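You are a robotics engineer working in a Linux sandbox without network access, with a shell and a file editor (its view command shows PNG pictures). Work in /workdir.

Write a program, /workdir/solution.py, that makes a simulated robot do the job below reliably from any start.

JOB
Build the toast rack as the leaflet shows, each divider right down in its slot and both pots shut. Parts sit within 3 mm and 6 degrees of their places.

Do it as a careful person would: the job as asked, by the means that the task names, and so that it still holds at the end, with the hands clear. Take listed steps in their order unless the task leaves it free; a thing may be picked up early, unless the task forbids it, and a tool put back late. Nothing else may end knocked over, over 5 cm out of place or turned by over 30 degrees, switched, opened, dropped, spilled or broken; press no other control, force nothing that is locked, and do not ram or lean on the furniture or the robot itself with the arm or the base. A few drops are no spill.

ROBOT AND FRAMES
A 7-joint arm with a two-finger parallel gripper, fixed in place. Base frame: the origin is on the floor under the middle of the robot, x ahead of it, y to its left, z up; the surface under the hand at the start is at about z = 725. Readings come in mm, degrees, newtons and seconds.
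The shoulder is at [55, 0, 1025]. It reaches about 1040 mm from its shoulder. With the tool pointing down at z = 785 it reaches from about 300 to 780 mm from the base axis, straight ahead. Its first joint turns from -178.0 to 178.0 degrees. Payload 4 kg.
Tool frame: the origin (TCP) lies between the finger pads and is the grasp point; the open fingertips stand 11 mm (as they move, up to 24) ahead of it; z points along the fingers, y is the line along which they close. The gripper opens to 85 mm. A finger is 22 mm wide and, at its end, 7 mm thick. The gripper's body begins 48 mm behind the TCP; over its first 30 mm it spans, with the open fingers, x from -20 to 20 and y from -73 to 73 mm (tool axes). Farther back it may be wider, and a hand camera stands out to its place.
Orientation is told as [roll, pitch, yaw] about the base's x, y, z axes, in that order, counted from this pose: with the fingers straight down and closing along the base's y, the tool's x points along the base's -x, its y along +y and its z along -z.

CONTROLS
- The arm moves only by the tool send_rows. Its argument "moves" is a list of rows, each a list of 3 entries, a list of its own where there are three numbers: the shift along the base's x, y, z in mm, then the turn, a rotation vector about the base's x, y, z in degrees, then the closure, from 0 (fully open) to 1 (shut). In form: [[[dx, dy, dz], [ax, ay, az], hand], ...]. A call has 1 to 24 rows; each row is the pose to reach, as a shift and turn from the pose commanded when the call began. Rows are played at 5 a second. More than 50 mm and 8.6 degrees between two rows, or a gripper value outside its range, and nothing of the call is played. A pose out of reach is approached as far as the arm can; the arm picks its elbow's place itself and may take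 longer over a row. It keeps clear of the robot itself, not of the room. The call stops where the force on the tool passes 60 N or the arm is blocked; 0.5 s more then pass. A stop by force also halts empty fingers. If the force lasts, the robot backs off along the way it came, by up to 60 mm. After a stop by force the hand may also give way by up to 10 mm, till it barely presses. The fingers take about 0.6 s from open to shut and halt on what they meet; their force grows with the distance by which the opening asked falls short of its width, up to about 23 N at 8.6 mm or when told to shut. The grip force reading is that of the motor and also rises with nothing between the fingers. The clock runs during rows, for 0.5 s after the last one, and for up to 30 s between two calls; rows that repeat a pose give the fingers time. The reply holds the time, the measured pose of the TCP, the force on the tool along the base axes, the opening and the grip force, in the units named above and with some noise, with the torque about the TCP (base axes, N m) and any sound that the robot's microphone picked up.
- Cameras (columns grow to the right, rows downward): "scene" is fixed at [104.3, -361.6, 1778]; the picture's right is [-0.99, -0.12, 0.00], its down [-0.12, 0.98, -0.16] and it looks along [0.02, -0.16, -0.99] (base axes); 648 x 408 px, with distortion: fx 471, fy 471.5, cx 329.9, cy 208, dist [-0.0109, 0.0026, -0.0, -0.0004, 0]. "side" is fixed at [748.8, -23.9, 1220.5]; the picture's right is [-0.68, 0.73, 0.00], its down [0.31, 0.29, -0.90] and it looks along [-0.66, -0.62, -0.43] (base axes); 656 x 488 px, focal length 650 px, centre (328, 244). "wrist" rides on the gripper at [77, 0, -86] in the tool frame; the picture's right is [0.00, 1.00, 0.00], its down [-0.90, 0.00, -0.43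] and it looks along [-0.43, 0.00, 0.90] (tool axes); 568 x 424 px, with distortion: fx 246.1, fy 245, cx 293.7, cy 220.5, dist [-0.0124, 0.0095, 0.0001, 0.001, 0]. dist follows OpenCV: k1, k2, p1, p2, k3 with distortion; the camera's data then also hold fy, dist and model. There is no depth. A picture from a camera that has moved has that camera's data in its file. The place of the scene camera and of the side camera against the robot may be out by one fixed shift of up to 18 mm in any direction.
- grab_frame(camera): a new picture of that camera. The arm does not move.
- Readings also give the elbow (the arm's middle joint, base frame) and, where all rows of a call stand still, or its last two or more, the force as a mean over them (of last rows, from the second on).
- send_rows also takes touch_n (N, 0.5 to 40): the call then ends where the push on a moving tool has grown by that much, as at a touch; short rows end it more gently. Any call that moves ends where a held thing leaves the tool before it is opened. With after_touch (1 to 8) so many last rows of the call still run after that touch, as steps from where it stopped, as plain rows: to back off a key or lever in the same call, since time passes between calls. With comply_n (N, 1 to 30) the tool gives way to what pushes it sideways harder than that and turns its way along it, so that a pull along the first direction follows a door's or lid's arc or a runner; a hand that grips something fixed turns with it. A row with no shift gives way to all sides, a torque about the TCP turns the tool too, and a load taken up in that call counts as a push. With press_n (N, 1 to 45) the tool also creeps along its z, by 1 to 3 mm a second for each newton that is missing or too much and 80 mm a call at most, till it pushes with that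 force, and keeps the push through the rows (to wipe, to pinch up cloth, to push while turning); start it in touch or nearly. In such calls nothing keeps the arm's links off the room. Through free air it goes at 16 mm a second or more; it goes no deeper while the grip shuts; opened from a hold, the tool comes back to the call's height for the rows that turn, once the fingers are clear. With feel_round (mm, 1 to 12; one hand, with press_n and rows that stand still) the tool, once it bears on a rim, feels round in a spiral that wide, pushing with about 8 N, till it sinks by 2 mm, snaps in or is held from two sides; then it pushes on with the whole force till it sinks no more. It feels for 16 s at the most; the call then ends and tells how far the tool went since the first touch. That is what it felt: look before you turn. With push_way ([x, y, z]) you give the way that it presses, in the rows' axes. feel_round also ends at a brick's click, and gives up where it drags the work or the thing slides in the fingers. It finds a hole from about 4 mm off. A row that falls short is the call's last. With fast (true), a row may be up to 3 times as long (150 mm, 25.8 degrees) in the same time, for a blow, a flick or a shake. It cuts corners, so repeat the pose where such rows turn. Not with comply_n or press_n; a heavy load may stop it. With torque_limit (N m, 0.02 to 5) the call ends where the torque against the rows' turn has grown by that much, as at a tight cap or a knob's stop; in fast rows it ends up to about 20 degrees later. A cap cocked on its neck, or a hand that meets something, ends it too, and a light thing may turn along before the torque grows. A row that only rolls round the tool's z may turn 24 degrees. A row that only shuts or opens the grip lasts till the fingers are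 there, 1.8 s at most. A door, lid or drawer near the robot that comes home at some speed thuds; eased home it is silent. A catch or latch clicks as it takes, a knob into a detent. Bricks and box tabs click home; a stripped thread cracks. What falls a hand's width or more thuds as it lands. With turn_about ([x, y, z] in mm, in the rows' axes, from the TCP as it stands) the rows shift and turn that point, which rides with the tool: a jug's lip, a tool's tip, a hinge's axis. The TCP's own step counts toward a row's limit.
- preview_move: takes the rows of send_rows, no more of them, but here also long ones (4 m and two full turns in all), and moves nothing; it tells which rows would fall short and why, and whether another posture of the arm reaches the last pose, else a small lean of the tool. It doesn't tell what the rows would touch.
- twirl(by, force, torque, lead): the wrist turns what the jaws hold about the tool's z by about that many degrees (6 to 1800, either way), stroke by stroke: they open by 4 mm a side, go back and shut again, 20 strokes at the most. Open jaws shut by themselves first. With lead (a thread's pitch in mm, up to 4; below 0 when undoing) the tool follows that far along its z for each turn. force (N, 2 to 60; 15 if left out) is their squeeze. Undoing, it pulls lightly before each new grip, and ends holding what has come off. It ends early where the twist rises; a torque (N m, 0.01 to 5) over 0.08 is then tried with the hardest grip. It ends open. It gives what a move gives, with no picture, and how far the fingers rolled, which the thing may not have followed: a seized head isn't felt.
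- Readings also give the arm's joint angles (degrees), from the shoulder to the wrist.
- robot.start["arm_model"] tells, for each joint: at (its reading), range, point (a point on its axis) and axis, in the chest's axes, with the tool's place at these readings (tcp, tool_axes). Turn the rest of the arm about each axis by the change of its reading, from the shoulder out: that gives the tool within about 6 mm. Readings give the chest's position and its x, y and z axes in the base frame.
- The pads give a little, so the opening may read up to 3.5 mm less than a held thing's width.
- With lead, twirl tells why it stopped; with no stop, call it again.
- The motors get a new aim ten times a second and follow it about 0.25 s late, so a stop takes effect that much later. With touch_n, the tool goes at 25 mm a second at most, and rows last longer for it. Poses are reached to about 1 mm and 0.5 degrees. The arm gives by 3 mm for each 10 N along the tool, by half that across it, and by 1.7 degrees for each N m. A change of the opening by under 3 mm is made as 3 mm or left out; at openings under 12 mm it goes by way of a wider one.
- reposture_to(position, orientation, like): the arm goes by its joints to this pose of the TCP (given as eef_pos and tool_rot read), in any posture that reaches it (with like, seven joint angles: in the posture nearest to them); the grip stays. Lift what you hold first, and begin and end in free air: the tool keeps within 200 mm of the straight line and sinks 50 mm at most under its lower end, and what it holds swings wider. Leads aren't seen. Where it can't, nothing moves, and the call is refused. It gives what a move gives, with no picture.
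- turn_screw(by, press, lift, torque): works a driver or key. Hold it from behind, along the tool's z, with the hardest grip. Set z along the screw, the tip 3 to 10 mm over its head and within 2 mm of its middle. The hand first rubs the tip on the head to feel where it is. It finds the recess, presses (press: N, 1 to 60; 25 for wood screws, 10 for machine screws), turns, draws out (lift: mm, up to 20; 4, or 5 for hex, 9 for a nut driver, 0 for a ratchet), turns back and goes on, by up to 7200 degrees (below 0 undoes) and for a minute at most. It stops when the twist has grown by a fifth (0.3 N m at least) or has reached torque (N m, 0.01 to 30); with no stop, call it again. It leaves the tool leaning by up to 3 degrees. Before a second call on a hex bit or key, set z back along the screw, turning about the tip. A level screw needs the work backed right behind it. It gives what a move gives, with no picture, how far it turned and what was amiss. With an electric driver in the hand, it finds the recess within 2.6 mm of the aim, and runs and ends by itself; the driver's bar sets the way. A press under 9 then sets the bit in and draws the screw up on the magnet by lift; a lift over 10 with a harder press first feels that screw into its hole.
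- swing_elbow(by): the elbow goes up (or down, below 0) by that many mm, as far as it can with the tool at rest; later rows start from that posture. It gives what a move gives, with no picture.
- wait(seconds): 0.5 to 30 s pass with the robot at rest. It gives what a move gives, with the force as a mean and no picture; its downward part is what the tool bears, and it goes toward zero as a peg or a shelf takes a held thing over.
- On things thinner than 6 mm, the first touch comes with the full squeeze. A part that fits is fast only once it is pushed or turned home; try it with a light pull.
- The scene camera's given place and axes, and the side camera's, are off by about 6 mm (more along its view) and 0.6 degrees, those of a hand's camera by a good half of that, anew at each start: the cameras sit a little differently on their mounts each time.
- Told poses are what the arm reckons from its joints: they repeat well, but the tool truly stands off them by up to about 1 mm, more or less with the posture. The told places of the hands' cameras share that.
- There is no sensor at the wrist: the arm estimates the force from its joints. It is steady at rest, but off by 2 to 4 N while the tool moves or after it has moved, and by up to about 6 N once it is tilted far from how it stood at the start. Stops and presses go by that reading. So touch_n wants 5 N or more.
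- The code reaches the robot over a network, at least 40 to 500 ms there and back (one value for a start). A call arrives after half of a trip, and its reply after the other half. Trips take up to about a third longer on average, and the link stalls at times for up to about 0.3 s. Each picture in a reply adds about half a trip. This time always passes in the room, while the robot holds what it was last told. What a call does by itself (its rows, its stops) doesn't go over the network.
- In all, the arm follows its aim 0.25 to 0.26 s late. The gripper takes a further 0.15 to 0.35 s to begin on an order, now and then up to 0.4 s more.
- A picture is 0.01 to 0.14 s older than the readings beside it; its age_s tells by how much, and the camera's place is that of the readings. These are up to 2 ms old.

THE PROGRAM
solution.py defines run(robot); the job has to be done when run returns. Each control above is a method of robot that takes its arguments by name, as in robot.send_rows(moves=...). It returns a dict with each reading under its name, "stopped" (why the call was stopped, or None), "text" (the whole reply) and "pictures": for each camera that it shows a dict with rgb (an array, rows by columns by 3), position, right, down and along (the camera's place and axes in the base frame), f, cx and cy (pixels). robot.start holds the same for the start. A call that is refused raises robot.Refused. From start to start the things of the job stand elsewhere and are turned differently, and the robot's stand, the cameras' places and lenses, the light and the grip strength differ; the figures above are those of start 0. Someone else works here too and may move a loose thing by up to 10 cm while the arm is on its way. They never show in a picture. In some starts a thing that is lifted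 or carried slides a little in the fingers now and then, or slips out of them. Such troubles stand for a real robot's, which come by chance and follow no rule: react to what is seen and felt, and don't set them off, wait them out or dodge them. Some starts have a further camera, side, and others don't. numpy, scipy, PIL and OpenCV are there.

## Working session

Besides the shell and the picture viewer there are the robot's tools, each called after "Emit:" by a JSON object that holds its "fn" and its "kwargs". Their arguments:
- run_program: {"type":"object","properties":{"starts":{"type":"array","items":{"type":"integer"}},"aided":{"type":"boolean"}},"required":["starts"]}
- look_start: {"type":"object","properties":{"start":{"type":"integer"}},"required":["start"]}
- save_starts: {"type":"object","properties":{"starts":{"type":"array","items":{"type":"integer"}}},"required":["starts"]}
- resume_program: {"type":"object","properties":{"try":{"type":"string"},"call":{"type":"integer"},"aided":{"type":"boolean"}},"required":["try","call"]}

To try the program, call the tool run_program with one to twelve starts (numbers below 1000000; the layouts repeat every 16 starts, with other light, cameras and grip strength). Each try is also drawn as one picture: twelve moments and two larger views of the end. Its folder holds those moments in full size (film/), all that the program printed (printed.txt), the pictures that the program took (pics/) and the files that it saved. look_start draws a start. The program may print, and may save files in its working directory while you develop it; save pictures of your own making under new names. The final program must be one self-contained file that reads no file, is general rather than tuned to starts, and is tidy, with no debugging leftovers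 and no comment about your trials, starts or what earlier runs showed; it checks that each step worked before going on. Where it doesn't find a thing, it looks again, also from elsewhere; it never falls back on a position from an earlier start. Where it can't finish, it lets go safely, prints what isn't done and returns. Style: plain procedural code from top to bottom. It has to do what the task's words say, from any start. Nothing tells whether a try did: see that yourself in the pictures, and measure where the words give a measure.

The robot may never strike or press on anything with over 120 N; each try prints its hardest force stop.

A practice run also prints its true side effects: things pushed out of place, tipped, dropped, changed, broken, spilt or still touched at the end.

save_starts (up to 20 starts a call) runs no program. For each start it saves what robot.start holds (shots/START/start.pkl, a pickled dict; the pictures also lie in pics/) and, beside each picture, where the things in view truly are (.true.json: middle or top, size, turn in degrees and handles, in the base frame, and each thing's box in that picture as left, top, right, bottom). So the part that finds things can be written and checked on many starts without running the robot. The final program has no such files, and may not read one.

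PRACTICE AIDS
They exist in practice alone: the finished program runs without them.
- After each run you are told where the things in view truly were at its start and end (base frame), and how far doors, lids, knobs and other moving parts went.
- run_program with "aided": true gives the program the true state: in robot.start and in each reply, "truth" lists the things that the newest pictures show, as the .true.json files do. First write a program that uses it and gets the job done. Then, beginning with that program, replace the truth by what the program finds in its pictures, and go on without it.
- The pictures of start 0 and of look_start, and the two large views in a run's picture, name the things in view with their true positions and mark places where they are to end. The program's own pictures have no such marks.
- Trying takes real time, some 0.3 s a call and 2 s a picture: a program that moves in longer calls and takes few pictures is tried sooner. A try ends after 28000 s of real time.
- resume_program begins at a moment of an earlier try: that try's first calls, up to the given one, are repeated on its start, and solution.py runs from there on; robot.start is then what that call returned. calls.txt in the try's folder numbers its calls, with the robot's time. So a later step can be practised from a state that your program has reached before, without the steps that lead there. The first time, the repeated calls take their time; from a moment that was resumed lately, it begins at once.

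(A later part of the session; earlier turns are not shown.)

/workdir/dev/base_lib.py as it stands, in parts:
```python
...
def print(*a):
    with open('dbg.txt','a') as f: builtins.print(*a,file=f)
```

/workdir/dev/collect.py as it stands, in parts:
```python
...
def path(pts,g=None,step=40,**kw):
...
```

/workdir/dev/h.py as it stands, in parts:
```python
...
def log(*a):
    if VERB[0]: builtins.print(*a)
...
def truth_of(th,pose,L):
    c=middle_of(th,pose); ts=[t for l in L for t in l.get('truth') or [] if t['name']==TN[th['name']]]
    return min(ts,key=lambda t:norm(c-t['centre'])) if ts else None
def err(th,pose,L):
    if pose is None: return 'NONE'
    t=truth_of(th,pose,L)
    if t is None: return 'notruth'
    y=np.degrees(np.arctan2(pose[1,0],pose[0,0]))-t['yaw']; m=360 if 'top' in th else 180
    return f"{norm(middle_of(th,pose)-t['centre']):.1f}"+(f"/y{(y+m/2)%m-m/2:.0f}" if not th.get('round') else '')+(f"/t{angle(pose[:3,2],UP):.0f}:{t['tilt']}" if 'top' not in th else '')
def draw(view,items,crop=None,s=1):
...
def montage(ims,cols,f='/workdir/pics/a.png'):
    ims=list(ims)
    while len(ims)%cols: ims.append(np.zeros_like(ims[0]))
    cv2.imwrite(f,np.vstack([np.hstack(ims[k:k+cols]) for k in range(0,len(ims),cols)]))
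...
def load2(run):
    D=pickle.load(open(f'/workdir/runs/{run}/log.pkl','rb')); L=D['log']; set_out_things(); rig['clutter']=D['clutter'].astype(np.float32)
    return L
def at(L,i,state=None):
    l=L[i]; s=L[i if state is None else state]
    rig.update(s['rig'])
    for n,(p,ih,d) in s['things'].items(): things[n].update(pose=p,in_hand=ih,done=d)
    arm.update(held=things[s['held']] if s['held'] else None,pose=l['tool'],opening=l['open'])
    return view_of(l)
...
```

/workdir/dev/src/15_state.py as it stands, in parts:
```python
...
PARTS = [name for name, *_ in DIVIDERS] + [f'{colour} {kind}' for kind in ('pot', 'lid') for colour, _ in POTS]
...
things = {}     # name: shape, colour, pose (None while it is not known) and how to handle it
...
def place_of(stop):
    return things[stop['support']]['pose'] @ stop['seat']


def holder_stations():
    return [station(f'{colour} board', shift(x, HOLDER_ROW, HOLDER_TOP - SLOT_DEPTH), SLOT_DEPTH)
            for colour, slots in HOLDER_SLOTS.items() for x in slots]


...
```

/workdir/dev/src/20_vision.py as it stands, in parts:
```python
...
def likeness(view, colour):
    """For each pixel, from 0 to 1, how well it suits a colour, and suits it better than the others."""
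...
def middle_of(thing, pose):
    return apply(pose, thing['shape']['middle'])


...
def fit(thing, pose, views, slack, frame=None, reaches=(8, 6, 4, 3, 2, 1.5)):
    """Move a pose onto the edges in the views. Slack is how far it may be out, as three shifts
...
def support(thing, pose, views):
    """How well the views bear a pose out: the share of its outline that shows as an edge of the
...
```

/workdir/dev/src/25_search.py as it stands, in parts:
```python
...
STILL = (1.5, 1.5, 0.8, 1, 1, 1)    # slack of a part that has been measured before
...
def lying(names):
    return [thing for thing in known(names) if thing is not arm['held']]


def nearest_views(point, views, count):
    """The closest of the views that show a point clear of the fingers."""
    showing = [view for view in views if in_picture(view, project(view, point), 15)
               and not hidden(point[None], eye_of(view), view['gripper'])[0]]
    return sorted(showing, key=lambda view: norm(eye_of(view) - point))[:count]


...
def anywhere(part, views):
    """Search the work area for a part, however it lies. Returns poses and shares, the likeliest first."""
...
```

View /workdir/pics/a.png

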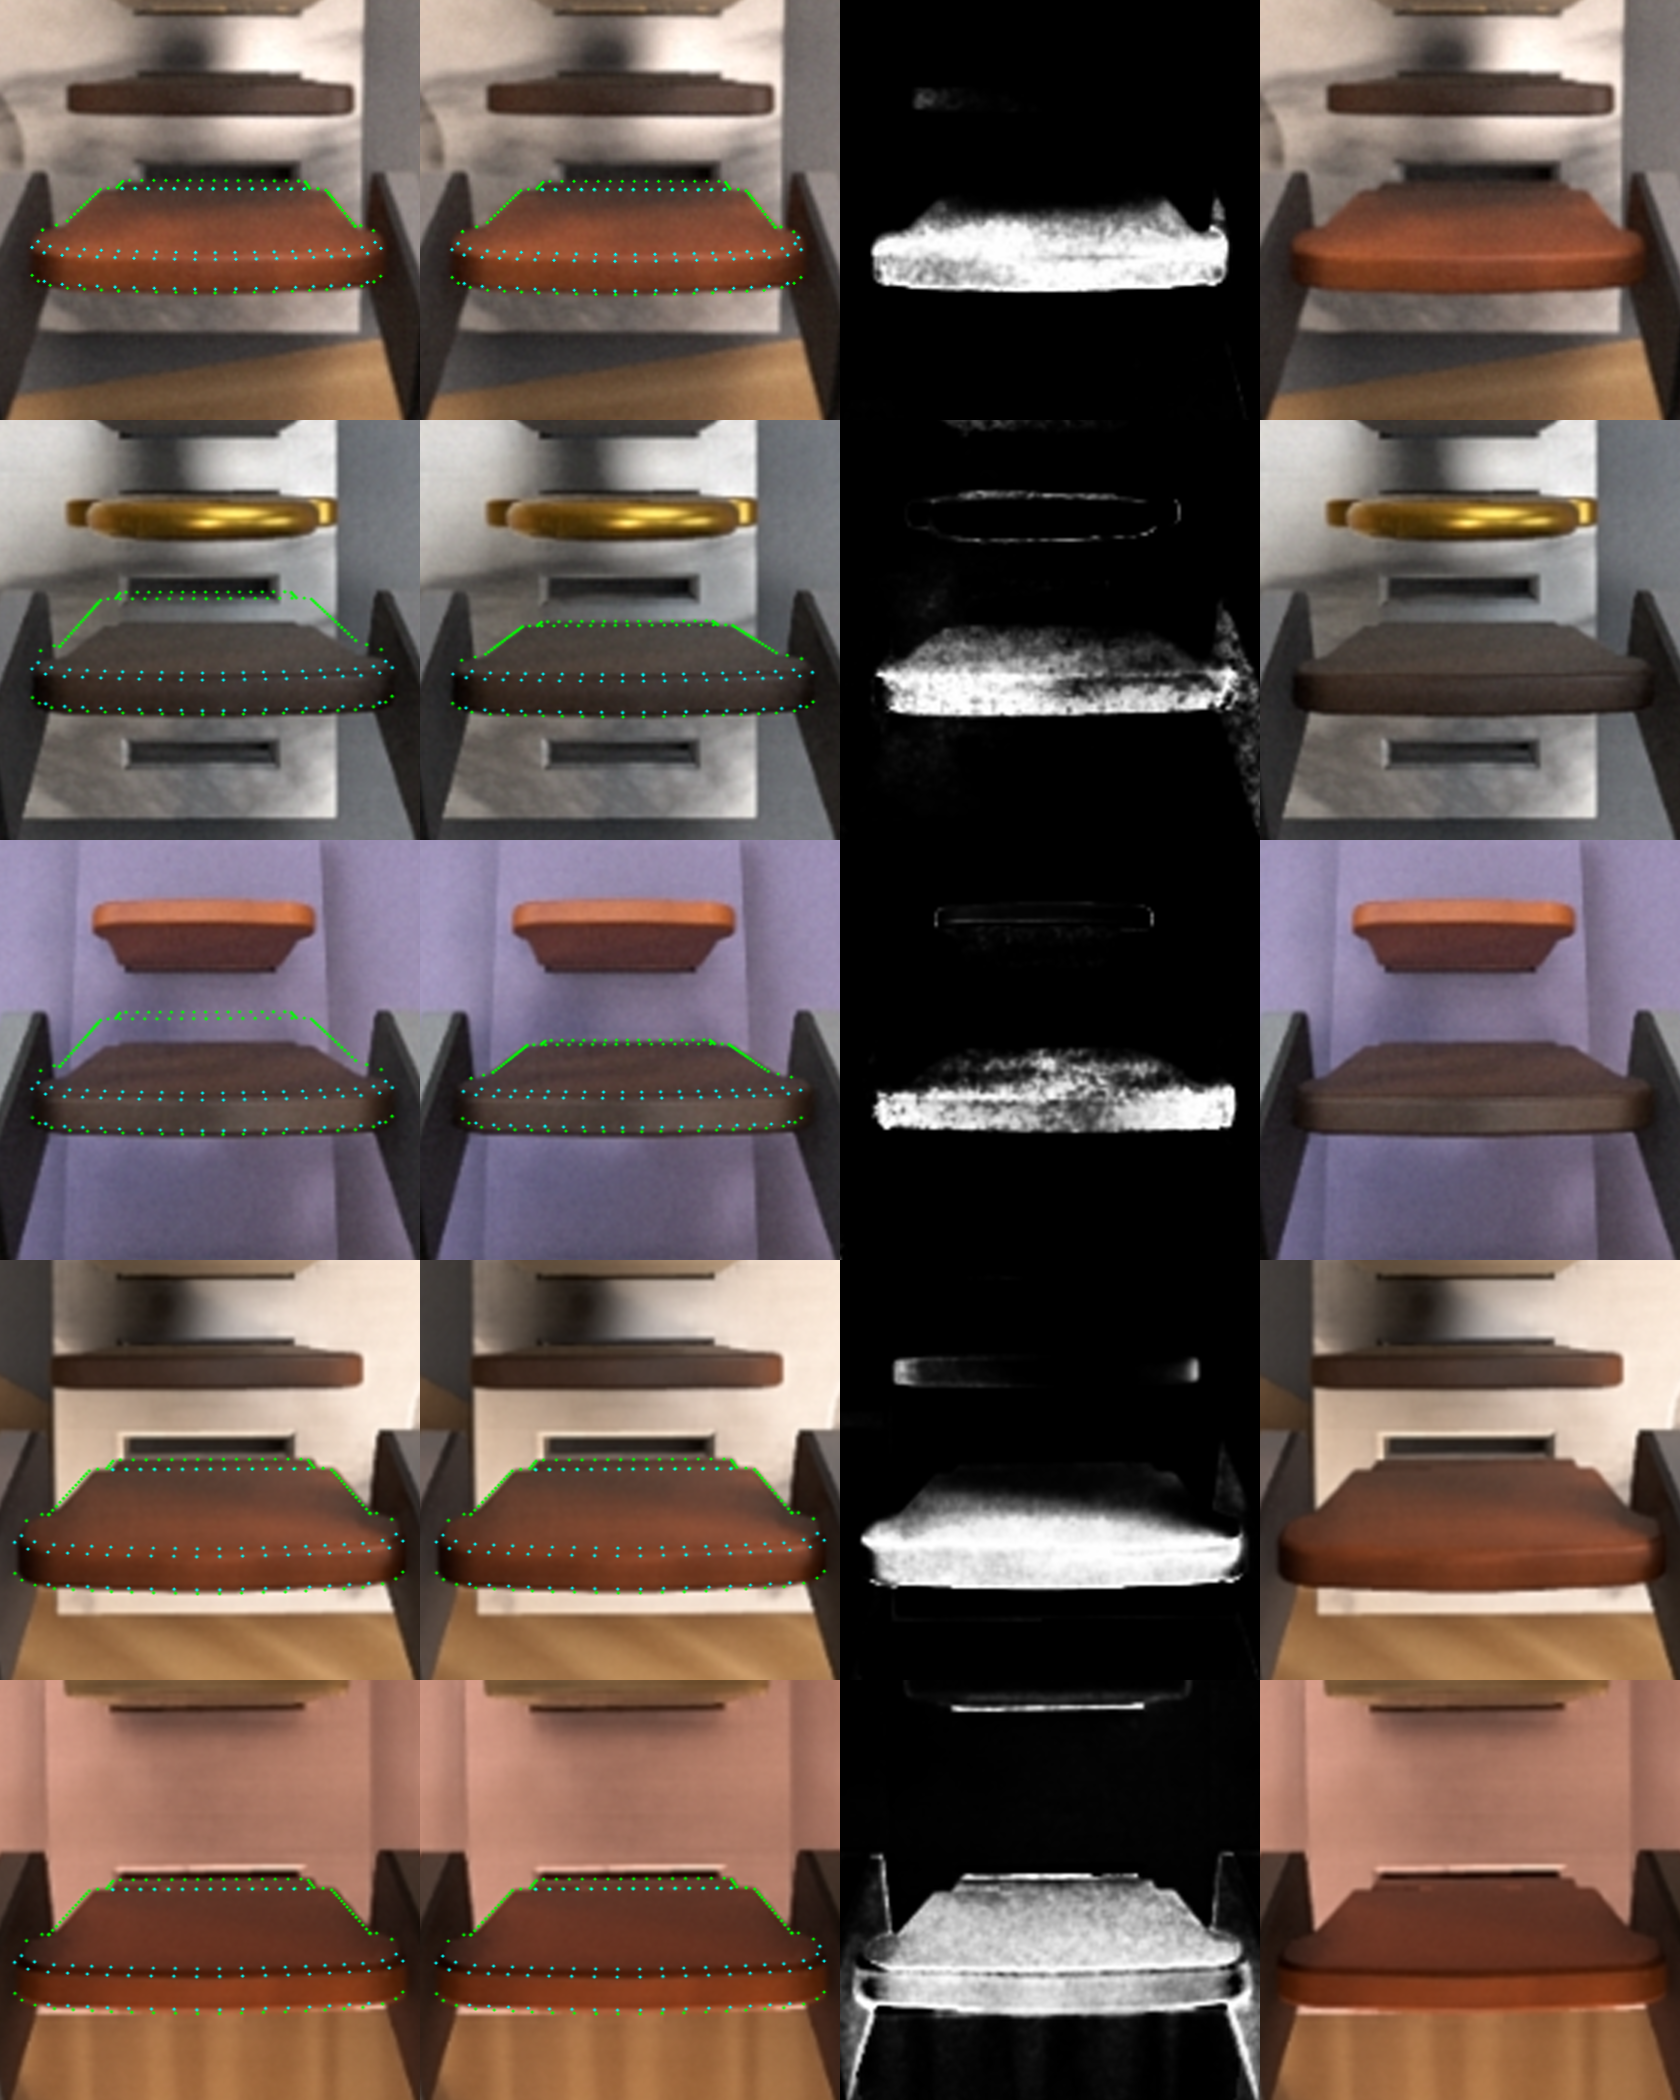

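```bash
cd /workdir; awk -F'[][]' '$2>=16 && $2<=40 || $2>=76 && $2<=85' runs/013_start11/dbg.txt | cut -c1-200 | grep -v 'confirm .*board\|confirm base'; echo; awk -F'[][]' '$2>=24 && $2<=70' runs/013_start4/dbg.txt | cut -c1-200| grep -v 'confirm .*board\|confirm base\|grip '
```

```text
[16]    home 0.9 71 72 <[ 0.2  0.9 -0.7] t0:0> <[ 0.2  1.2 -1.1] t0:0>
[16] -- right tall divider True
[16]    grasps right tall divider False 20 [4.9 5.4 5.5 6.2]
[16]    grasp 4.9 5 [  1.2 -23.9  59.4] 77.4
[17]    confirm right tall divider [-0.5  0.1  0.2] [-0.1  0.3 -0. ] 0.74 <[ 0.5  0.1 -0.7] t0:0>
[17]    gripped 57.2 57.4 [-0.1 -0.1  0.6]
[17]    place 4.0 base [25.  36.5  8.5] [0. 0. 1.] [-23.2   5.8 335.7]
[18]    grip 0.77 0.87 47 59 [-0.2  0.1  0.1] [-0.  -0.7  0.3] | [-0.3  0.2  0.1] [-0.  -1.2 -0. ] <[-0.1  0.1 -1.3] t0:0> <[-0.2 -0.3 -1.3] t1:0>
[19]    grip 0.88 0.89 57 59 [ 0.  0. -0.] [ 0.  -0.1  0. ] | [-0.   0.1  0. ] [ 0.1 -0.1  0. ] <[-0.1 -0.3 -1.3] t1:0> <[-0.1 -0.4 -1.3] t1:0>
[19]    place 10.4 purple board [ 0.  70.  11.5] [0. 0. 1.] [ -2.8  22.5 292.6]
[20]    grip 0.67 0.66 24 24 [ 0.  0. -0.] [-0.  -0.  -0.1] | [ 0.1  0.  -0.1] [-0.  -0.1 -0.2] <[-0.6  0.4 -0.9] t0:1> <[-0.5  0.4 -0.9] t0:1>
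[21]    grip 0.54 0.53 6 5 [ 0.  0. -0.] [-0.  -0.1 -0.1] | [ 0.1 -0.  -0. ] [-0.1 -0.1 -0.3] <[-0.8 -0.5 -1.2] t0:1> <[-0.8 -0.4 -1.2] t0:1>
[22]    grip 0.57 0.56 11 11 [0. 0. 0.] [-0.  -0.1 -0.1] | [ 0. -0.  0.] [-0.2 -0.1 -0.4] <[-0.6  0.3 -1.4] t0:1> <[-0.6  0.3 -1.4] t0:1>
[23]    grip 0.56 0.55 12 11 [0. 0. 0.] [-0.   0.  -0.1] | [-0.  -0.   0.1] [-0.2  0.1 -0.4] <[-1.3  0.1 -1.4] t0:1> <[-1.3  0.1 -1.5] t0:1>
[24]    grip 0.54 0.54 8 8 [0. 0. 0.] [-0.  -0.  -0.1] | [ 0. -0.  0.] [-0.1 -0.  -0.3] <[-0.6  0.1 -0.7] t0:1> <[-0.6  0.1 -0.7] t0:1>
[24]    lowered -0.7 [-0.2  0.3] 57.2
[24] -- right tall divider False
[27]    inspect right tall divider [-114.8 -605.1  779.6] [0. 0. 1.] 0.43 <[ 0.2 -0.1 -0.4] t0:0>
[27]    search right tall divider [-110.5 -598.9  783.9] [-106.8 -603.5  781.1] [-0.2  0.   1. ] 0.3205634460159322
[27]    search right tall divider [-131.5 -346.9  755.9] [-136.3 -309.1  732.3] [-1.  0. -0.] 0.24837009903830795
[27]    search right tall divider [ -40.5 -675.9  748.9] [-107.  -604.9  781.2] [-0.1 -0.6  0.8] 0.3339964332848931
[33]    search right tall divider [ 575.5 -640.9  783.9] [ 615.2 -625.4  813.6] [ 0.8 -0.3 -0.5] 0.3378120820321022
[33]    search right tall divider [ 575.5 -584.9  776.9] [ 603.3 -576.7  731.1] [0. 1. 0.] 0.40511805282872987
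[33]    search right tall divider [ 575.5 -430.9  776.9] [ 619.3 -450.7  744.3] [ 1.  -0.1  0.2] 0.3606244655330725
[33]    search right tall divider [ 477.5 -304.9  769.9] [ 473.  -317.4  740.4] [-1. -0.  0.] 0.44902999408327704
[36]    inspect right tall divider [ 463.3 -317.   723.8] [-1.  -0.   0.2] 0.0 <[329.3 248.  -53.2] t78:0>
[39]    inspect right tall divider [ 604.3 -578.9  724.4] [-0.   1.   0.2] 0.0 <[470.3 -13.9 -52.6] t81:0>
[78]    inspect right tall divider [-114.8 -605.   780.2] [0. 0. 1.] 0.42 <[ 0.2 -0.   0.2] t1:0>
[78]    grasps right tall divider False 42 [2.  2.2 2.2 2.3]
[78]    grasp 2.0 25 [ -0.6   0.3 112.1] 77.4
[79]    confirm right tall divider [-0.7 -0.5 -0.7] [ 0.2 -0.1  0.2] 0.63 <[ 0.8  0.4 -0.5] t0:0>
[79]    gripped 57.2 57.4 [1.  0.3 0.6]
[79]    place 1.5 base [25.  36.5  8.5] [0. 0. 1.] [  0.1  -0.1 155.8]
[80]    grip 0.75 0.72 38 38 [-0.   0.2 -0.2] [-0.1 -0.3 -0.1] | [ 0.4  0.3 -0.7] [ 0.1 -1.  -0.1] <[-0.3  1.3 -0. ] t0:0> <[-0.4  1.2  0.5] t1:0>
[81]    grip 0.53 0.53 7 8 [-0.1  0.1 -0.1] [-0.  -0.  -0.1] | [-0.2  0.1 -0. ] [-0.1 -0.3 -0.3] <[ 0.   1.8 -0.2] t0:1> <[ 0.   2.1 -0.3] t0:1>
[81]    lowered -0.3 [0.5 0.3] 57.2
[82]    home 0.5 3 4 <[-0.5  1.3 -0.6] t0:0> <[-1.1  1.2 -1.5] t2:0>
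[82] -- right tall divider False
[85]    inspect right tall divider [ 146.5 -516.1  776.5] [-0. -0.  1.] 0.73 <[-0.5  0.9 -0.5] t0:0>
[85] -- left medium divider True
[85]    grasps left medium divider False 18 [0.6 0.9 0.9 1.1]
[85]    grasp 0.6 24 [  1.1  -7.9 116.9] 77.4

[24]    lowered -1.5 [-0.1  0.2] 57.1
[25]    home 0.86 53 43 <[-1.4  0.4  0.1] t0:0> <[-1.9  0.4 -1.5] t1:0>
[25] -- right medium divider False
[28]    inspect right medium divider [-320.5 -581.3  774.6] [0.3 0.1 0.9] 0.38 <[-11.5   6.7   2.6] t19:0>
[31]    inspect right medium divider [-308.3 -588.   771.9] [ 0. -0.  1.] 0.68 <[ 0.7 -0.  -0.1] t0:0>
[31]    grasps right medium divider False 14 [0.8 1.1 1.2 1.3]
[31]    grasp 0.8 25 [  0.    0.1 128.6] 77.4
[32]    confirm right medium divider [ 0.2 -0.1 -0.1] [-0.   0.1  0.1] 0.81 <[ 1.2 -0.1 -0.2] t0:0>
[32]    gripped 57.1 57.4 [ 0.2 -0.3 -0.1]
[32]    place 0.3 base [50.  36.5  8.5] [0. 0. 1.] [ 0.  -0.1 99. ]
[34]    halt 330.2 stopped in row 8: the force on the tool changed by as much a [ 0.6 -0.4  8.4] [0.5, -0.5, -0.1] 
[34]    lowered 6.9 [ 0.6 -0.4] 57.1
[34]    place 0.0 base [50.  36.5  8.5] [0. 0. 1.] [ 0.   0.3 99. ]
[36]    lowered -1.5 [ 0.2 -0.3] 57.1
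[37]    home 0.83 54 47 <[0.6 0.7 0.1] t0:0> <[ 1.   0.7 -2.1] t2:0>
[37] -- left low divider True
[37]    grasps left low divider False 38 [0.6 0.7 0.9 1. ]
[37]    grasp 0.6 6 [  3.7  15.5 238.6] 77.4
[38]    confirm left low divider [ 0.3 -0.2  0. ] [-0.  0. -0.] 0.74 <[-0.7  0.3 -0.7] t0:0>
[38]    gripped 57.1 57.4 [-0.3 -0.5  0.2]
[38]    place 1.3 base [-75.   36.5   8.5] [0. 0. 1.] [ -0.7  15.9 268.2]
[38]    halt 374.3 stopped in row 7: the held thing left the tool; the commande [ 62.8  29.1 -36.1] [1.2, 1.1, 1.6] 
[39]    abandon left low divider 0.0
[39] -- left low divider False
[45]    search left low divider [ 249.3 -607.1  770.3] [ 254.9 -610.7  752.3] [ 1.  -0.1 -0.1] 0.7534161832084915
[48]    inspect left low divider [ 254.9 -610.9  751.4] [ 1.  -0.1  0. ] 0.71 <[-0.1  0.1  0.4] t90:90>
[48]    grasps left low divider False 0 []
[48]    grasps left low divider True 6 [15.8 15.9 16.7 16.7]
[48]    grasp 15.8 45 [ -1.1  -0.1 245.7] 72
[49]    confirm left low divider [-0.4  0.2 -0.2] [ 0.2 -0.2  0.4] 0.67 <[-0.3  0.1  0.1] t90:90>
[49]    gripped 56.1 52 [ 0.3 -0.5 -0.4]
[49] -- left low divider False
[52]    inspect left low divider [ 254.9 -610.7  751.1] [ 1.  -0.1 -0. ] 0.74 <[-0.1  0.3  0.1] t90:90>
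[52]    grasps left low divider False 0 []
[52]    grasps left low divider True 6 [15.9 16.7 16.7 16.8]
[52]    grasp 15.9 54 [-1.2  0.3 65.8] 72
[53]    confirm left low divider [-0.1  0.3  0.5] [ 0.1 -0.1 -0.1] 0.68 <[ 0.4 -0.   0. ] t90:90>
[53]    gripped 56.1 52 [ 0.3 -0.7  0.4]
[53] -- left low divider False
[56]    inspect left low divider [ 254.9 -611.6  751.5] [ 1.  -0.1 -0. ] 0.73 <[-0.1  0.4  0.5] t91:90>
[56]    grasps left low divider False 0 []
[56]    grasps left low divider True 6 [16.7 16.8 16.8 16.8]
[56]    grasp 16.7 44 [ -3.3 -19.  246.3] 72
[57]    confirm left low divider [-0.9  0.2 -0.5] [-0.1 -0.3 -0.1] 0.72 <[-0.7  0.2 -0.2] t90:90>
[57]    gripped 54.4 52 [0.1 0.  0.5]
[57]    place 14.8 pink board [-25.9 -55.5  11. ] [-0.5 -0.9  0. ] [ 14.6 -13.7 284.9]
[58]    lowered 1.2 [-0.2  0.1] 54.4
[58] -- left low divider False
[61]    inspect left low divider [ 350.2 -461.   736.2] [ 0.7  0.7 -0. ] 0.75 <[-0.8  1.   0.2] t91:90>
[61]    grasps left low divider False 6 [6.3 7.1 7.6 8.1]
[61]    grasps left low divider True 16 [6.3 7.1 7.6 8.1]
[61]    grasp 6.3 58 [-40.6  38.2 103.1] 72
[62]    confirm left low divider [ 1.  -0.1  0.1] [ 0.1 -0.1 -0.2] 0.79 <[-0.6  1.  -0.8] t91:90>
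[62]    gripped 56.5 52 [ 0.2  0.1 -0. ]
[62] -- left low divider False
[65]    inspect left low divider [ 349.7 -461.1  736.2] [ 0.7  0.7 -0. ] 0.72 <[-0.3  0.9  0.2] t90:90>
[65]    grasps left low divider False 6 [7.  7.5 7.8 8. ]
[65]    grasps left low divider True 16 [7.  7.5 7.8 8. ]
[65]    grasp 7.0 57 [-33.1  30.7 103.2] 72
[66]    confirm left low divider [2.  0.2 0.1] [ 0.1 -0.1 -0.1] 0.87 <[-0.4  1.1 -1.8] t90:90>
[66]    gripped 56.1 52 [-0.3 -0.7 -0.2]
[66] -- left low divider False
[69]    inspect left low divider [ 350.1 -461.5  736.1] [ 0.7  0.7 -0. ] 0.75 <[0.1 0.5 0.1] t91:90>
[69]    grasps left low divider False 6 [7.6 7.8 8.1 8.3]
[69]    grasps left low divider True 16 [7.6 7.8 8.1 8.3]
[69]    grasp 7.6 60 [-33.3  31.4 102. ] 77.4
[70]    confirm left low divider [ 2.   0.3 -0.2] [ 0.1 -0.2 -0. ] 0.85 <[-0.3  0.6 -1.8] t91:90>
[70]    gripped 57.5 57.4 [-0.8 -0.3 -0.3]
[70]    place 2.3 base [-75.   36.5   8.5] [0. 0. 1.] [ -2.1  44.8 266.7]
```

```bash
cd /workdir/dev; cat > z3.py <<'E'
from h import *
# z3.py run name i,j,k : overlay + likeness for a lying part, pose from state after last picture (or given index)
L=load2(sys.argv[1]); I=list(map(int,sys.argv[3].split(','))); st=int(sys.argv[4]) if len(sys.argv)>4 else I[0]
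V=[at(L,i,st) for i in I]; p=things[sys.argv[2]]; pose=p['pose']; ims=[]
print([round(support(p,pose,[v])[0],2) for v in V], support(p,fit(p,pose,V,STILL),V))
c=(middle_of(p,pose),560)
for v in V: ims.append(draw(v,[(p,pose)],c,3))
for v in V:
    v2=dict(v,picture=dict(v['picture'],rgb=np.repeat((likeness(v,p['colour'])*255).astype(np.uint8)[...,None],3,2))); ims.append(draw(v2,[],c,3))
montage(ims,len(V))
E
python z3.py 013_start11 'right tall divider' 25,26,27
```

```text
[np.float64(0.7), np.float64(0.62), np.float64(0.45)] (np.float64(0.7527440978521779), np.float64(78.61194078012132))
```

View /workdir/pics/a.png

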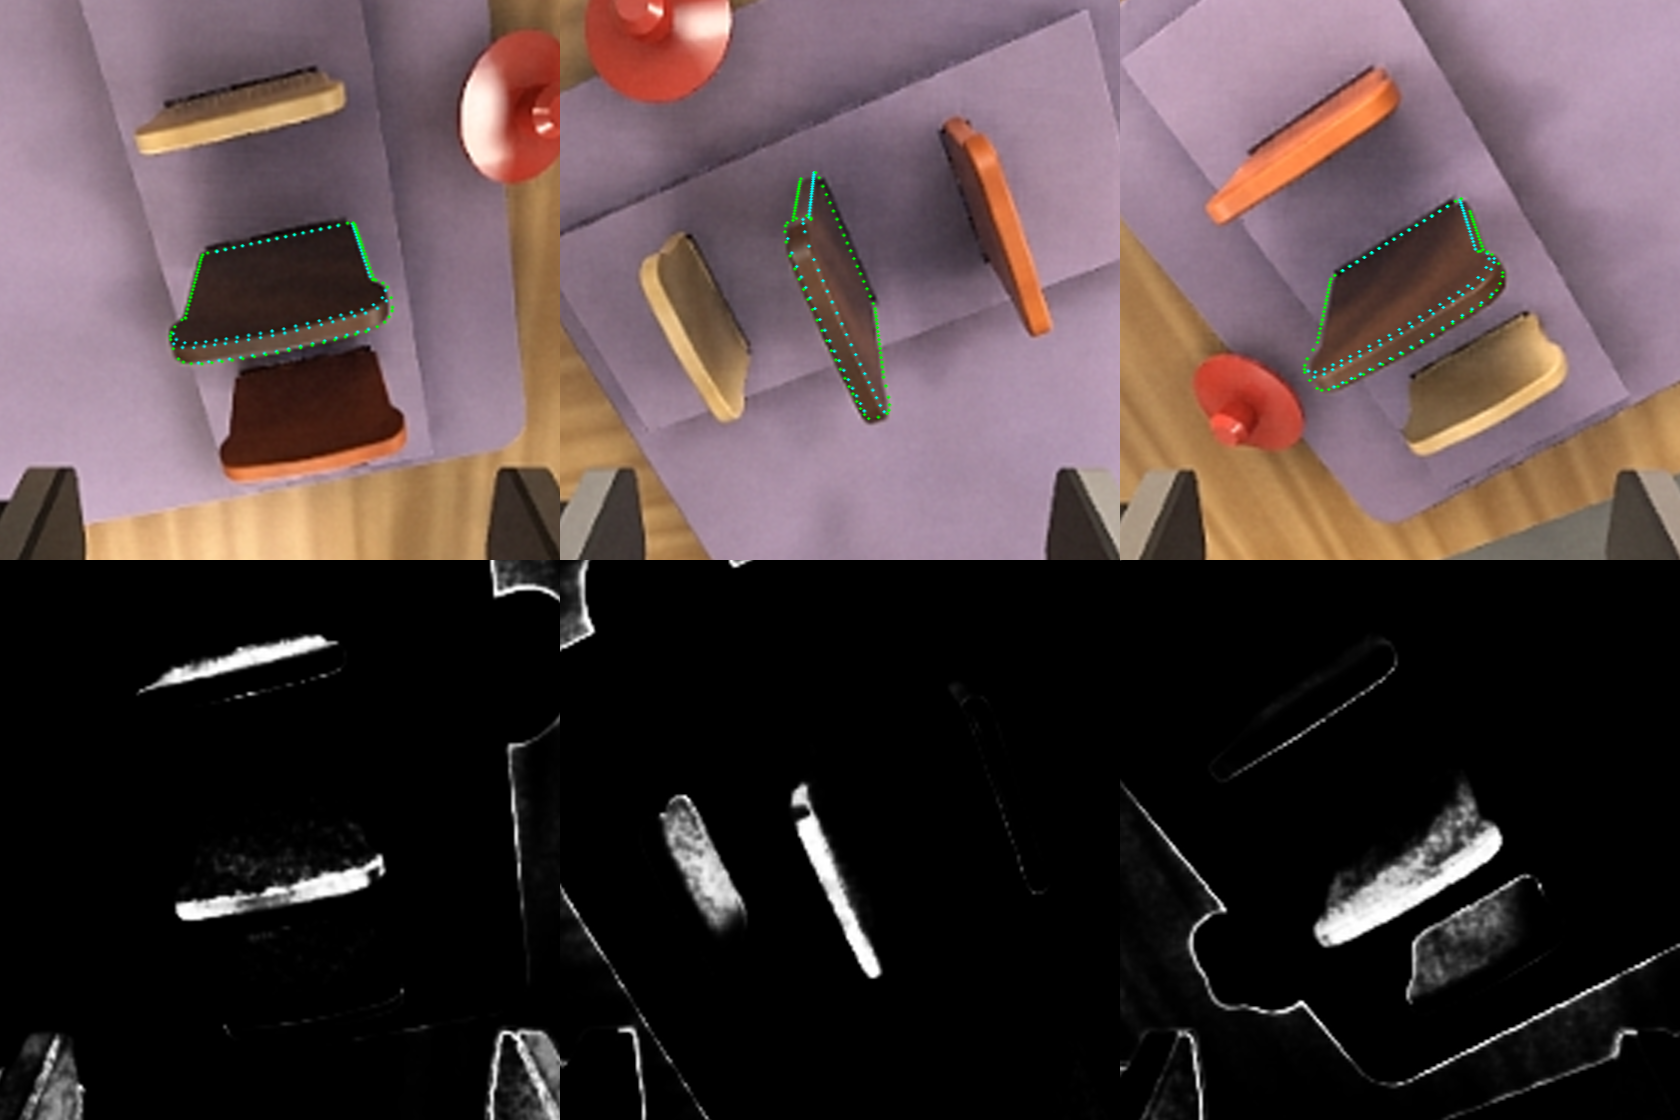

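```bash
cd /workdir/dev; cat t7.py
```

```text
from h import *
VERB[0]=int(sys.argv[1]); ims=[]; G={}
for run in R9:
    L=load(run); V=[l['view'] for l in L[1:]]; S=V[:6]; t0=time.time()
    rig['middle']=np.array([t for t in L[0]['truth'] if t['name']=='toast rack base'][0]['centre'])+[60,-40,0]
    out=run
    for n in FURNITURE[1:]:
        t=things[n]; t['pose']=find_flat(t,S,500); out+=' | '+err(t,t['pose'],L)
    t=things['pink board']; balance_colours(t,V); calibrate(t,S)
    rig['middle']=(things['pink board']['pose'][:3,3]+things['purple board']['pose'][:3,3])/2
    b=things['base']; b['pose']=find_flat(b,S,220); out+=' | '+err(b,b['pose'],L)
    if b["pose"] is None: print(out); continue
    out+=f" s{support(b,b['pose'],S)[0]:.2f}"
    balance_colours(b,V); calibrate(b,V); out+=' '+err(b,b['pose'],L)+f" s{support(b,b['pose'],S)[0]:.2f} z{rig['table']:.1f}"
    for n in FURNITURE[1:]:
        t=things[n]; t['pose'][2,3]=rig['table']; t['pose']=fit(t,t['pose'],V,FLAT); out+=' | '+err(t,t['pose'],L)
    print(out,round(time.time()-t0,1)); out='      '; t0=time.time()
    for n in PARTS[:7]:
        t=things[n]; t['pose'],sh=in_slots(t,V); out+=f" | {err(t,t['pose'],L)} s{sh:.2f}"
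    print(out,round(time.time()-t0,1)); out='      '; t0=time.time()
    for n in PARTS[7:]:
        t=things[n]; F=anywhere(t,V); t['pose'],sh=F[0]; out+=f" | {err(t,t['pose'],L)} s{sh:.2f} ({len(F)})"
    print(out,round(time.time()-t0,1)); rig['clutter']=map_clutter(V)
    H=obstacles(3)-rig['table']; im=cv2.applyColorMap(np.clip(H+10,0,255).astype(np.uint8),cv2.COLORMAP_TURBO)
    ims.append(cv2.resize(im[:600,150:1100],None,fx=.45,fy=.45,interpolation=cv2.INTER_AREA)); G[run]=(dict(rig,clutter=rig['clutter'].astype(np.float16)),{n:t['pose'] for n,t in things.items()})
montage(ims,4); pickle.dump(G,open('g9.pkl','wb'))
```

```bash
cd /workdir/dev; export OMP_NUM_THREADS=1 OPENBLAS_NUM_THREADS=1; cat > t10.py <<'E'
from h import *
import os
# survey replay on log2 runs: true and false shares
runs=[os.path.basename(d) for g in sys.argv[1].split(',') for d in sorted(glob.glob('/workdir/runs/'+g+'*')) if os.path.exists(d+'/log.pkl')]
for run in runs:
    L=load2(run); V=[at(L,i,9) for i in range(9)]; poses={n:things[n]['pose'] for n in PARTS}
    for n in PARTS: things[n]['pose']=None
    out=run
    for n in PARTS[:7]:
        p=things[n]; T=[];F=[]
        for pose in [place_of(s) for s in holder_stations()+[p['goal']]]:
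            close=nearest_views(middle_of(p,pose),V,4)
            if any(norm(o['pose'][:3,3]-pose[:3,3])<10 for o in lying(PARTS)): continue
            sh=support(p,fit(p,pose,close,STILL,reaches=(5,4,3,2,1.5)),close)[0]
            t=truth_of(p,pose,L[:9]); (T if norm(t['centre']-middle_of(p,pose))<5 else F).append((sh,pose))
        p['pose']=max(T,key=lambda x:x[0])[1]
        out+=f" | {max(s for s,_ in T):.2f}/{max(s for s,_ in F):.2f}"
    for n in PARTS[7:]:
        p=things[n]; F=anywhere(p,V); p['pose']=F[0][0]; out+=' | '+err(p,F[0][0],L[:9])+' '+' '.join(f'{s:.2f}' for _,s in F)
    print(out,flush=True)
E
(python t10.py 011,013 > /tmp/a &  python t7.py 0; wait; cat /tmp/a)
```

```text
009_start32 | 7.4/y-0 | 7.4/y1 | 4.9/y0 s0.79 1.3/y0 s0.79 z726.2 | 1.6/y-0 | 2.4/y1 6.3
       | 1.3/y1/t0:0 s0.74 | 0.6/y-0/t0:0 s0.83 | 0.9/y-0/t0:0 s0.82 | 1.4/y-0/t0:0 s0.81 | 1.5/y1/t0:0 s0.79 | 0.7/y-0/t0:0 s0.68 | 1.3/y1/t0:0 s0.64 2.4
       | 1.7/t0:0 s0.64 (3) | 1.4/t0:0 s0.71 (2) | 1.7/t0:0 s0.73 (2) | 2.3/t0:0 s0.75 (1) 17.9
009_start33 | 8.4/y1 | 3.1/y-0 | 5.8/y-0 s0.86 1.0/y-0 s0.89 z725.2 | 1.8/y0 | 1.4/y-0 4.9
       | 2.3/y-0/t0:0 s0.79 | 1.0/y0/t0:0 s0.84 | 1.0/y0/t0:0 s0.81 | 1.1/y0/t0:0 s0.81 | 1.6/y-0/t0:0 s0.71 | 1.0/y0/t0:0 s0.88 | 1.7/y-0/t0:0 s0.84 2.9
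       | 1.3/t15:15 s0.84 (3) | 2.1/t2:0 s0.82 (2) | 2.4/t0:0 s0.80 (2) | 1.1/t0:0 s0.79 (1) 20.0
009_start34 | 1.8/y0 | 1.8/y1 | 5.2/y0 s0.77 1.2/y0 s0.82 z726.0 | 0.8/y0 | 1.9/y1 6.7
       | 1.8/y1/t0:0 s0.75 | 0.4/y0/t0:0 s0.83 | 0.3/y0/t0:0 s0.81 | 0.8/y0/t0:0 s0.84 | 1.2/y1/t0:0 s0.73 | 1.2/y1/t0:0 s0.78 | 0.6/y0/t0:0 s0.70 3.8
       | 0.4/t0:0 s0.71 (3) | 1.2/t5:0 s0.61 (2) | 0.5/t21:20 s0.79 (2) | 1.6/t0:0 s0.76 (1) 19.6
009_start35 | 5.2/y0 | 6.1/y0 | 5.9/y-0 s0.84 0.9/y-0 s0.87 z725.8 | 1.1/y-0 | 1.5/y0 6.2
       | 2.0/y0/t0:0 s0.73 | 0.9/y-0/t0:0 s0.86 | 0.9/y-0/t0:0 s0.82 | 0.8/y-0/t0:0 s0.83 | 2.0/y0/t0:0 s0.76 | 2.0/y0/t0:0 s0.77 | 0.4/y-0/t0:0 s0.70 3.9
       | 1.3/t0:0 s0.82 (2) | 1.2/t0:0 s0.64 (2) | 1.0/t22:23 s0.74 (1) | 0.7/t19:19 s0.66 (1) 18.1
009_start36 | 2.8/y-1 | 5.7/y-1 | 1.8/y-0 s0.85 1.1/y-0 s0.86 z725.6 | 0.7/y-0 | 1.6/y-0 7.2
       | 0.8/y-0/t0:0 s0.70 | 1.1/y-0/t0:0 s0.89 | 1.0/y-0/t0:0 s0.78 | 1.0/y-0/t0:0 s0.85 | 1.4/y-0/t0:0 s0.84 | 1.0/y-0/t0:0 s0.84 | 1.1/y-0/t0:0 s0.71 2.8
       | 0.6/t2:0 s0.76 (3) | 2.2/t3:0 s0.68 (2) | 0.2/t25:25 s0.70 (2) | 1.0/t0:0 s0.66 (1) 22.4
009_start37 | 4.0/y1 | 4.6/y1 | 6.8/y1 s0.58 1.2/y0 s0.86 z725.1 | 1.9/y1 | 0.4/y1 6.9
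       | 1.0/y1/t0:0 s0.71 | 1.9/y1/t0:0 s0.83 | 1.6/y1/t0:0 s0.79 | 2.1/y1/t0:0 s0.86 | 0.5/y1/t0:0 s0.78 | 1.7/y1/t0:0 s0.78 | 0.8/y1/t0:0 s0.76 4.0
       | 0.7/t0:0 s0.66 (3) | 4.0/t3:0 s0.66 (2) | 1.5/t1:0 s0.75 (2) | 0.7/t0:0 s0.66 (1) 21.1
009_start39 | 3.5/y-0 | 3.0/y0 | 4.7/y0 s0.70 1.8/y-0 s0.75 z725.7 | 1.3/y-0 | 2.2/y0 7.5
       | 1.6/y0/t0:0 s0.75 | 0.9/y-0/t0:0 s0.86 | 1.0/y-0/t0:0 s0.87 | 1.1/y-0/t0:0 s0.87 | 1.6/y0/t0:0 s0.76 | 0.9/y-0/t0:0 s0.84 | 1.0/y0/t0:0 s0.71 3.8
       | 1.0/t0:0 s0.58 (3) | 2.7/t4:0 s0.67 (2) | 1.5/t0:0 s0.73 (2) | 1.8/t20:20 s0.79 (1) 22.9
009_start40 | 2.3/y0 | 2.2/y0 | 4.7/y-0 s0.79 0.6/y-0 s0.80 z725.2 | 0.9/y0 | 3.1/y1 6.7
       | 3.3/y1/t0:0 s0.79 | 0.8/y0/t0:0 s0.86 | 0.7/y0/t0:0 s0.84 | 0.6/y0/t0:0 s0.89 | 3.1/y1/t0:0 s0.78 | 0.7/y0/t0:0 s0.86 | 2.8/y1/t0:0 s0.70 4.4
       | 2.2/t3:0 s0.68 (2) | 2.3/t5:0 s0.69 (2) | 0.6/t20:20 s0.78 (1) | 0.2/t20:20 s0.80 (1) 17.5
009_start43 | 3.4/y-0 | 3.0/y1 | 3.8/y-0 s0.86 1.5/y-0 s0.88 z725.4 | 1.7/y-0 | 0.8/y0 7.0
       | 1.2/y0/t0:0 s0.73 | 1.3/y-0/t0:0 s0.87 | 1.1/y-0/t0:0 s0.86 | 0.9/y0/t0:0 s0.91 | 1.4/y-0/t0:0 s0.80 | 1.7/y-0/t0:0 s0.83 | 1.0/y0/t0:0 s0.77 3.0
       | 0.7/t17:15 s0.80 (2) | 1.4/t0:0 s0.82 (2) | 1.9/t0:0 s0.70 (1) | 0.6/t24:24 s0.72 (1) 17.5
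009_start45 | 4.7/y-0 | 6.3/y-0 | 3.1/y-0 s0.85 0.5/y-0 s0.89 z724.9 | 0.8/y-0 | 1.3/y0 6.0
       | 1.1/y0/t0:0 s0.76 | 1.1/y-0/t0:0 s0.84 | 1.0/y-0/t0:0 s0.82 | 0.6/y-0/t0:0 s0.89 | 1.1/y0/t0:0 s0.75 | 1.0/y-0/t0:0 s0.89 | 1.2/y0/t0:0 s0.82 3.1
       | 1.0/t3:0 s0.69 (4) | 1.8/t3:0 s0.66 (2) | 0.9/t0:0 s0.76 (3) | 0.5/t18:18 s0.72 (1) 25.6
009_start46 | 3.3/y0 | 3.7/y0 | 4.6/y0 s0.80 0.4/y0 s0.84 z725.3 | 1.2/y0 | 1.0/y0 6.0
       | 0.7/y0/t0:0 s0.75 | 1.0/y0/t0:0 s0.88 | 0.9/y0/t0:0 s0.82 | 1.2/y0/t0:0 s0.85 | 1.1/y0/t0:0 s0.84 | 0.9/y0/t0:0 s0.89 | 0.6/y0/t0:0 s0.81 4.0
       | 2.2/t0:0 s0.72 (3) | 1.7/t4:0 s0.73 (2) | 1.3/t20:20 s0.80 (2) | 1.0/t0:0 s0.74 (1) 18.1
009_start47 | 1.5/y-0 | 1.4/y-0 | 6.4/y-0 s0.83 1.1/y0 s0.88 z725.2 | 0.7/y-0 | 0.9/y0 5.4
       | 0.9/y0/t0:0 s0.79 | 1.0/y-0/t0:0 s0.88 | 1.0/y-0/t0:0 s0.87 | 1.1/y0/t0:0 s0.90 | 0.8/y-0/t0:0 s0.86 | 0.6/y0/t0:0 s0.80 | 1.1/y-0/t0:0 s0.76 2.8
       | 0.9/t15:15 s0.90 (3) | 0.8/t0:0 s0.72 (2) | 1.2/t20:20 s0.77 (2) | 2.0/t0:0 s0.75 (1) 16.7
011_start3 | 0.79/0.51 | 0.85/0.46 | 0.76/0.49 | 0.85/0.40 | 0.80/0.40 | 0.82/0.26 | 0.81/0.33 | 1.4/t0:0 0.81 0.52 | 2.0/t0:0 0.75 0.40 | 1.0/t22:23 0.80 | 1.3/t18:19 0.74
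011_start7 | 0.74/0.59 | 0.85/0.43 | 0.76/0.45 | 0.84/0.49 | 0.74/0.49 | 0.83/0.37 | 0.69/0.48 | 1.6/t3:0 0.63 0.62 | 0.7/t0:0 0.72 0.44 | 0.8/t0:0 0.84 | 0.4/t20:20 0.80
013_start0 | 0.75/0.49 | 0.88/0.51 | 0.87/0.51 | 0.90/0.36 | 0.88/0.34 | 0.78/0.41 | 0.75/0.35 | 1.7/t4:0 0.68 0.00 | 1.3/t0:0 0.69 0.43 | 1.3/t0:0 0.73 | 1.7/t0:0 0.72
013_start1 | 0.80/0.53 | 0.85/0.55 | 0.74/0.55 | 0.89/0.50 | 0.73/0.50 | 0.89/0.46 | 0.85/0.38 | 0.9/t15:15 0.88 0.53 | 1.6/t0:0 0.76 0.00 | 0.7/t0:0 0.75 | 1.0/t0:0 0.80
013_start11 | 0.77/0.54 | 0.90/0.53 | 0.89/0.51 | 0.91/0.43 | 0.86/0.43 | 0.81/0.33 | 0.81/0.36 | 0.9/t15:15 0.84 0.46 0.47 | 1.1/t0:0 0.86 0.00 | 1.5/t0:0 0.80 0.36 | 0.7/t25:24 0.79
013_start2 | 0.78/0.45 | 0.85/0.51 | 0.81/0.51 | 0.82/0.42 | 0.76/0.42 | 0.79/0.37 | 0.73/0.39 | 1.0/t0:0 0.67 0.44 | 1.4/t0:0 0.69 0.42 | 1.0/t20:20 0.78 | 1.3/t0:0 0.72
013_start4 | 0.72/0.50 | 0.84/0.48 | 0.83/0.48 | 0.89/0.35 | 0.85/0.35 | 0.82/0.39 | 0.66/0.40 | 0.7/t0:0 0.79 0.00 | 1.3/t0:0 0.75 0.44 | 1.2/t26:25 0.75 | 0.6/t0:0 0.75
013_start5 | 0.74/0.53 | 0.89/0.56 | 0.82/0.56 | 0.90/0.47 | 0.65/0.47 | 0.85/0.38 | 0.82/0.38 | 1.9/t0:0 0.73 0.44 0.44 | 2.4/t0:0 0.74 0.00 | 1.1/t1:0 0.75 0.48 | 1.4/t0:0 0.68
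```

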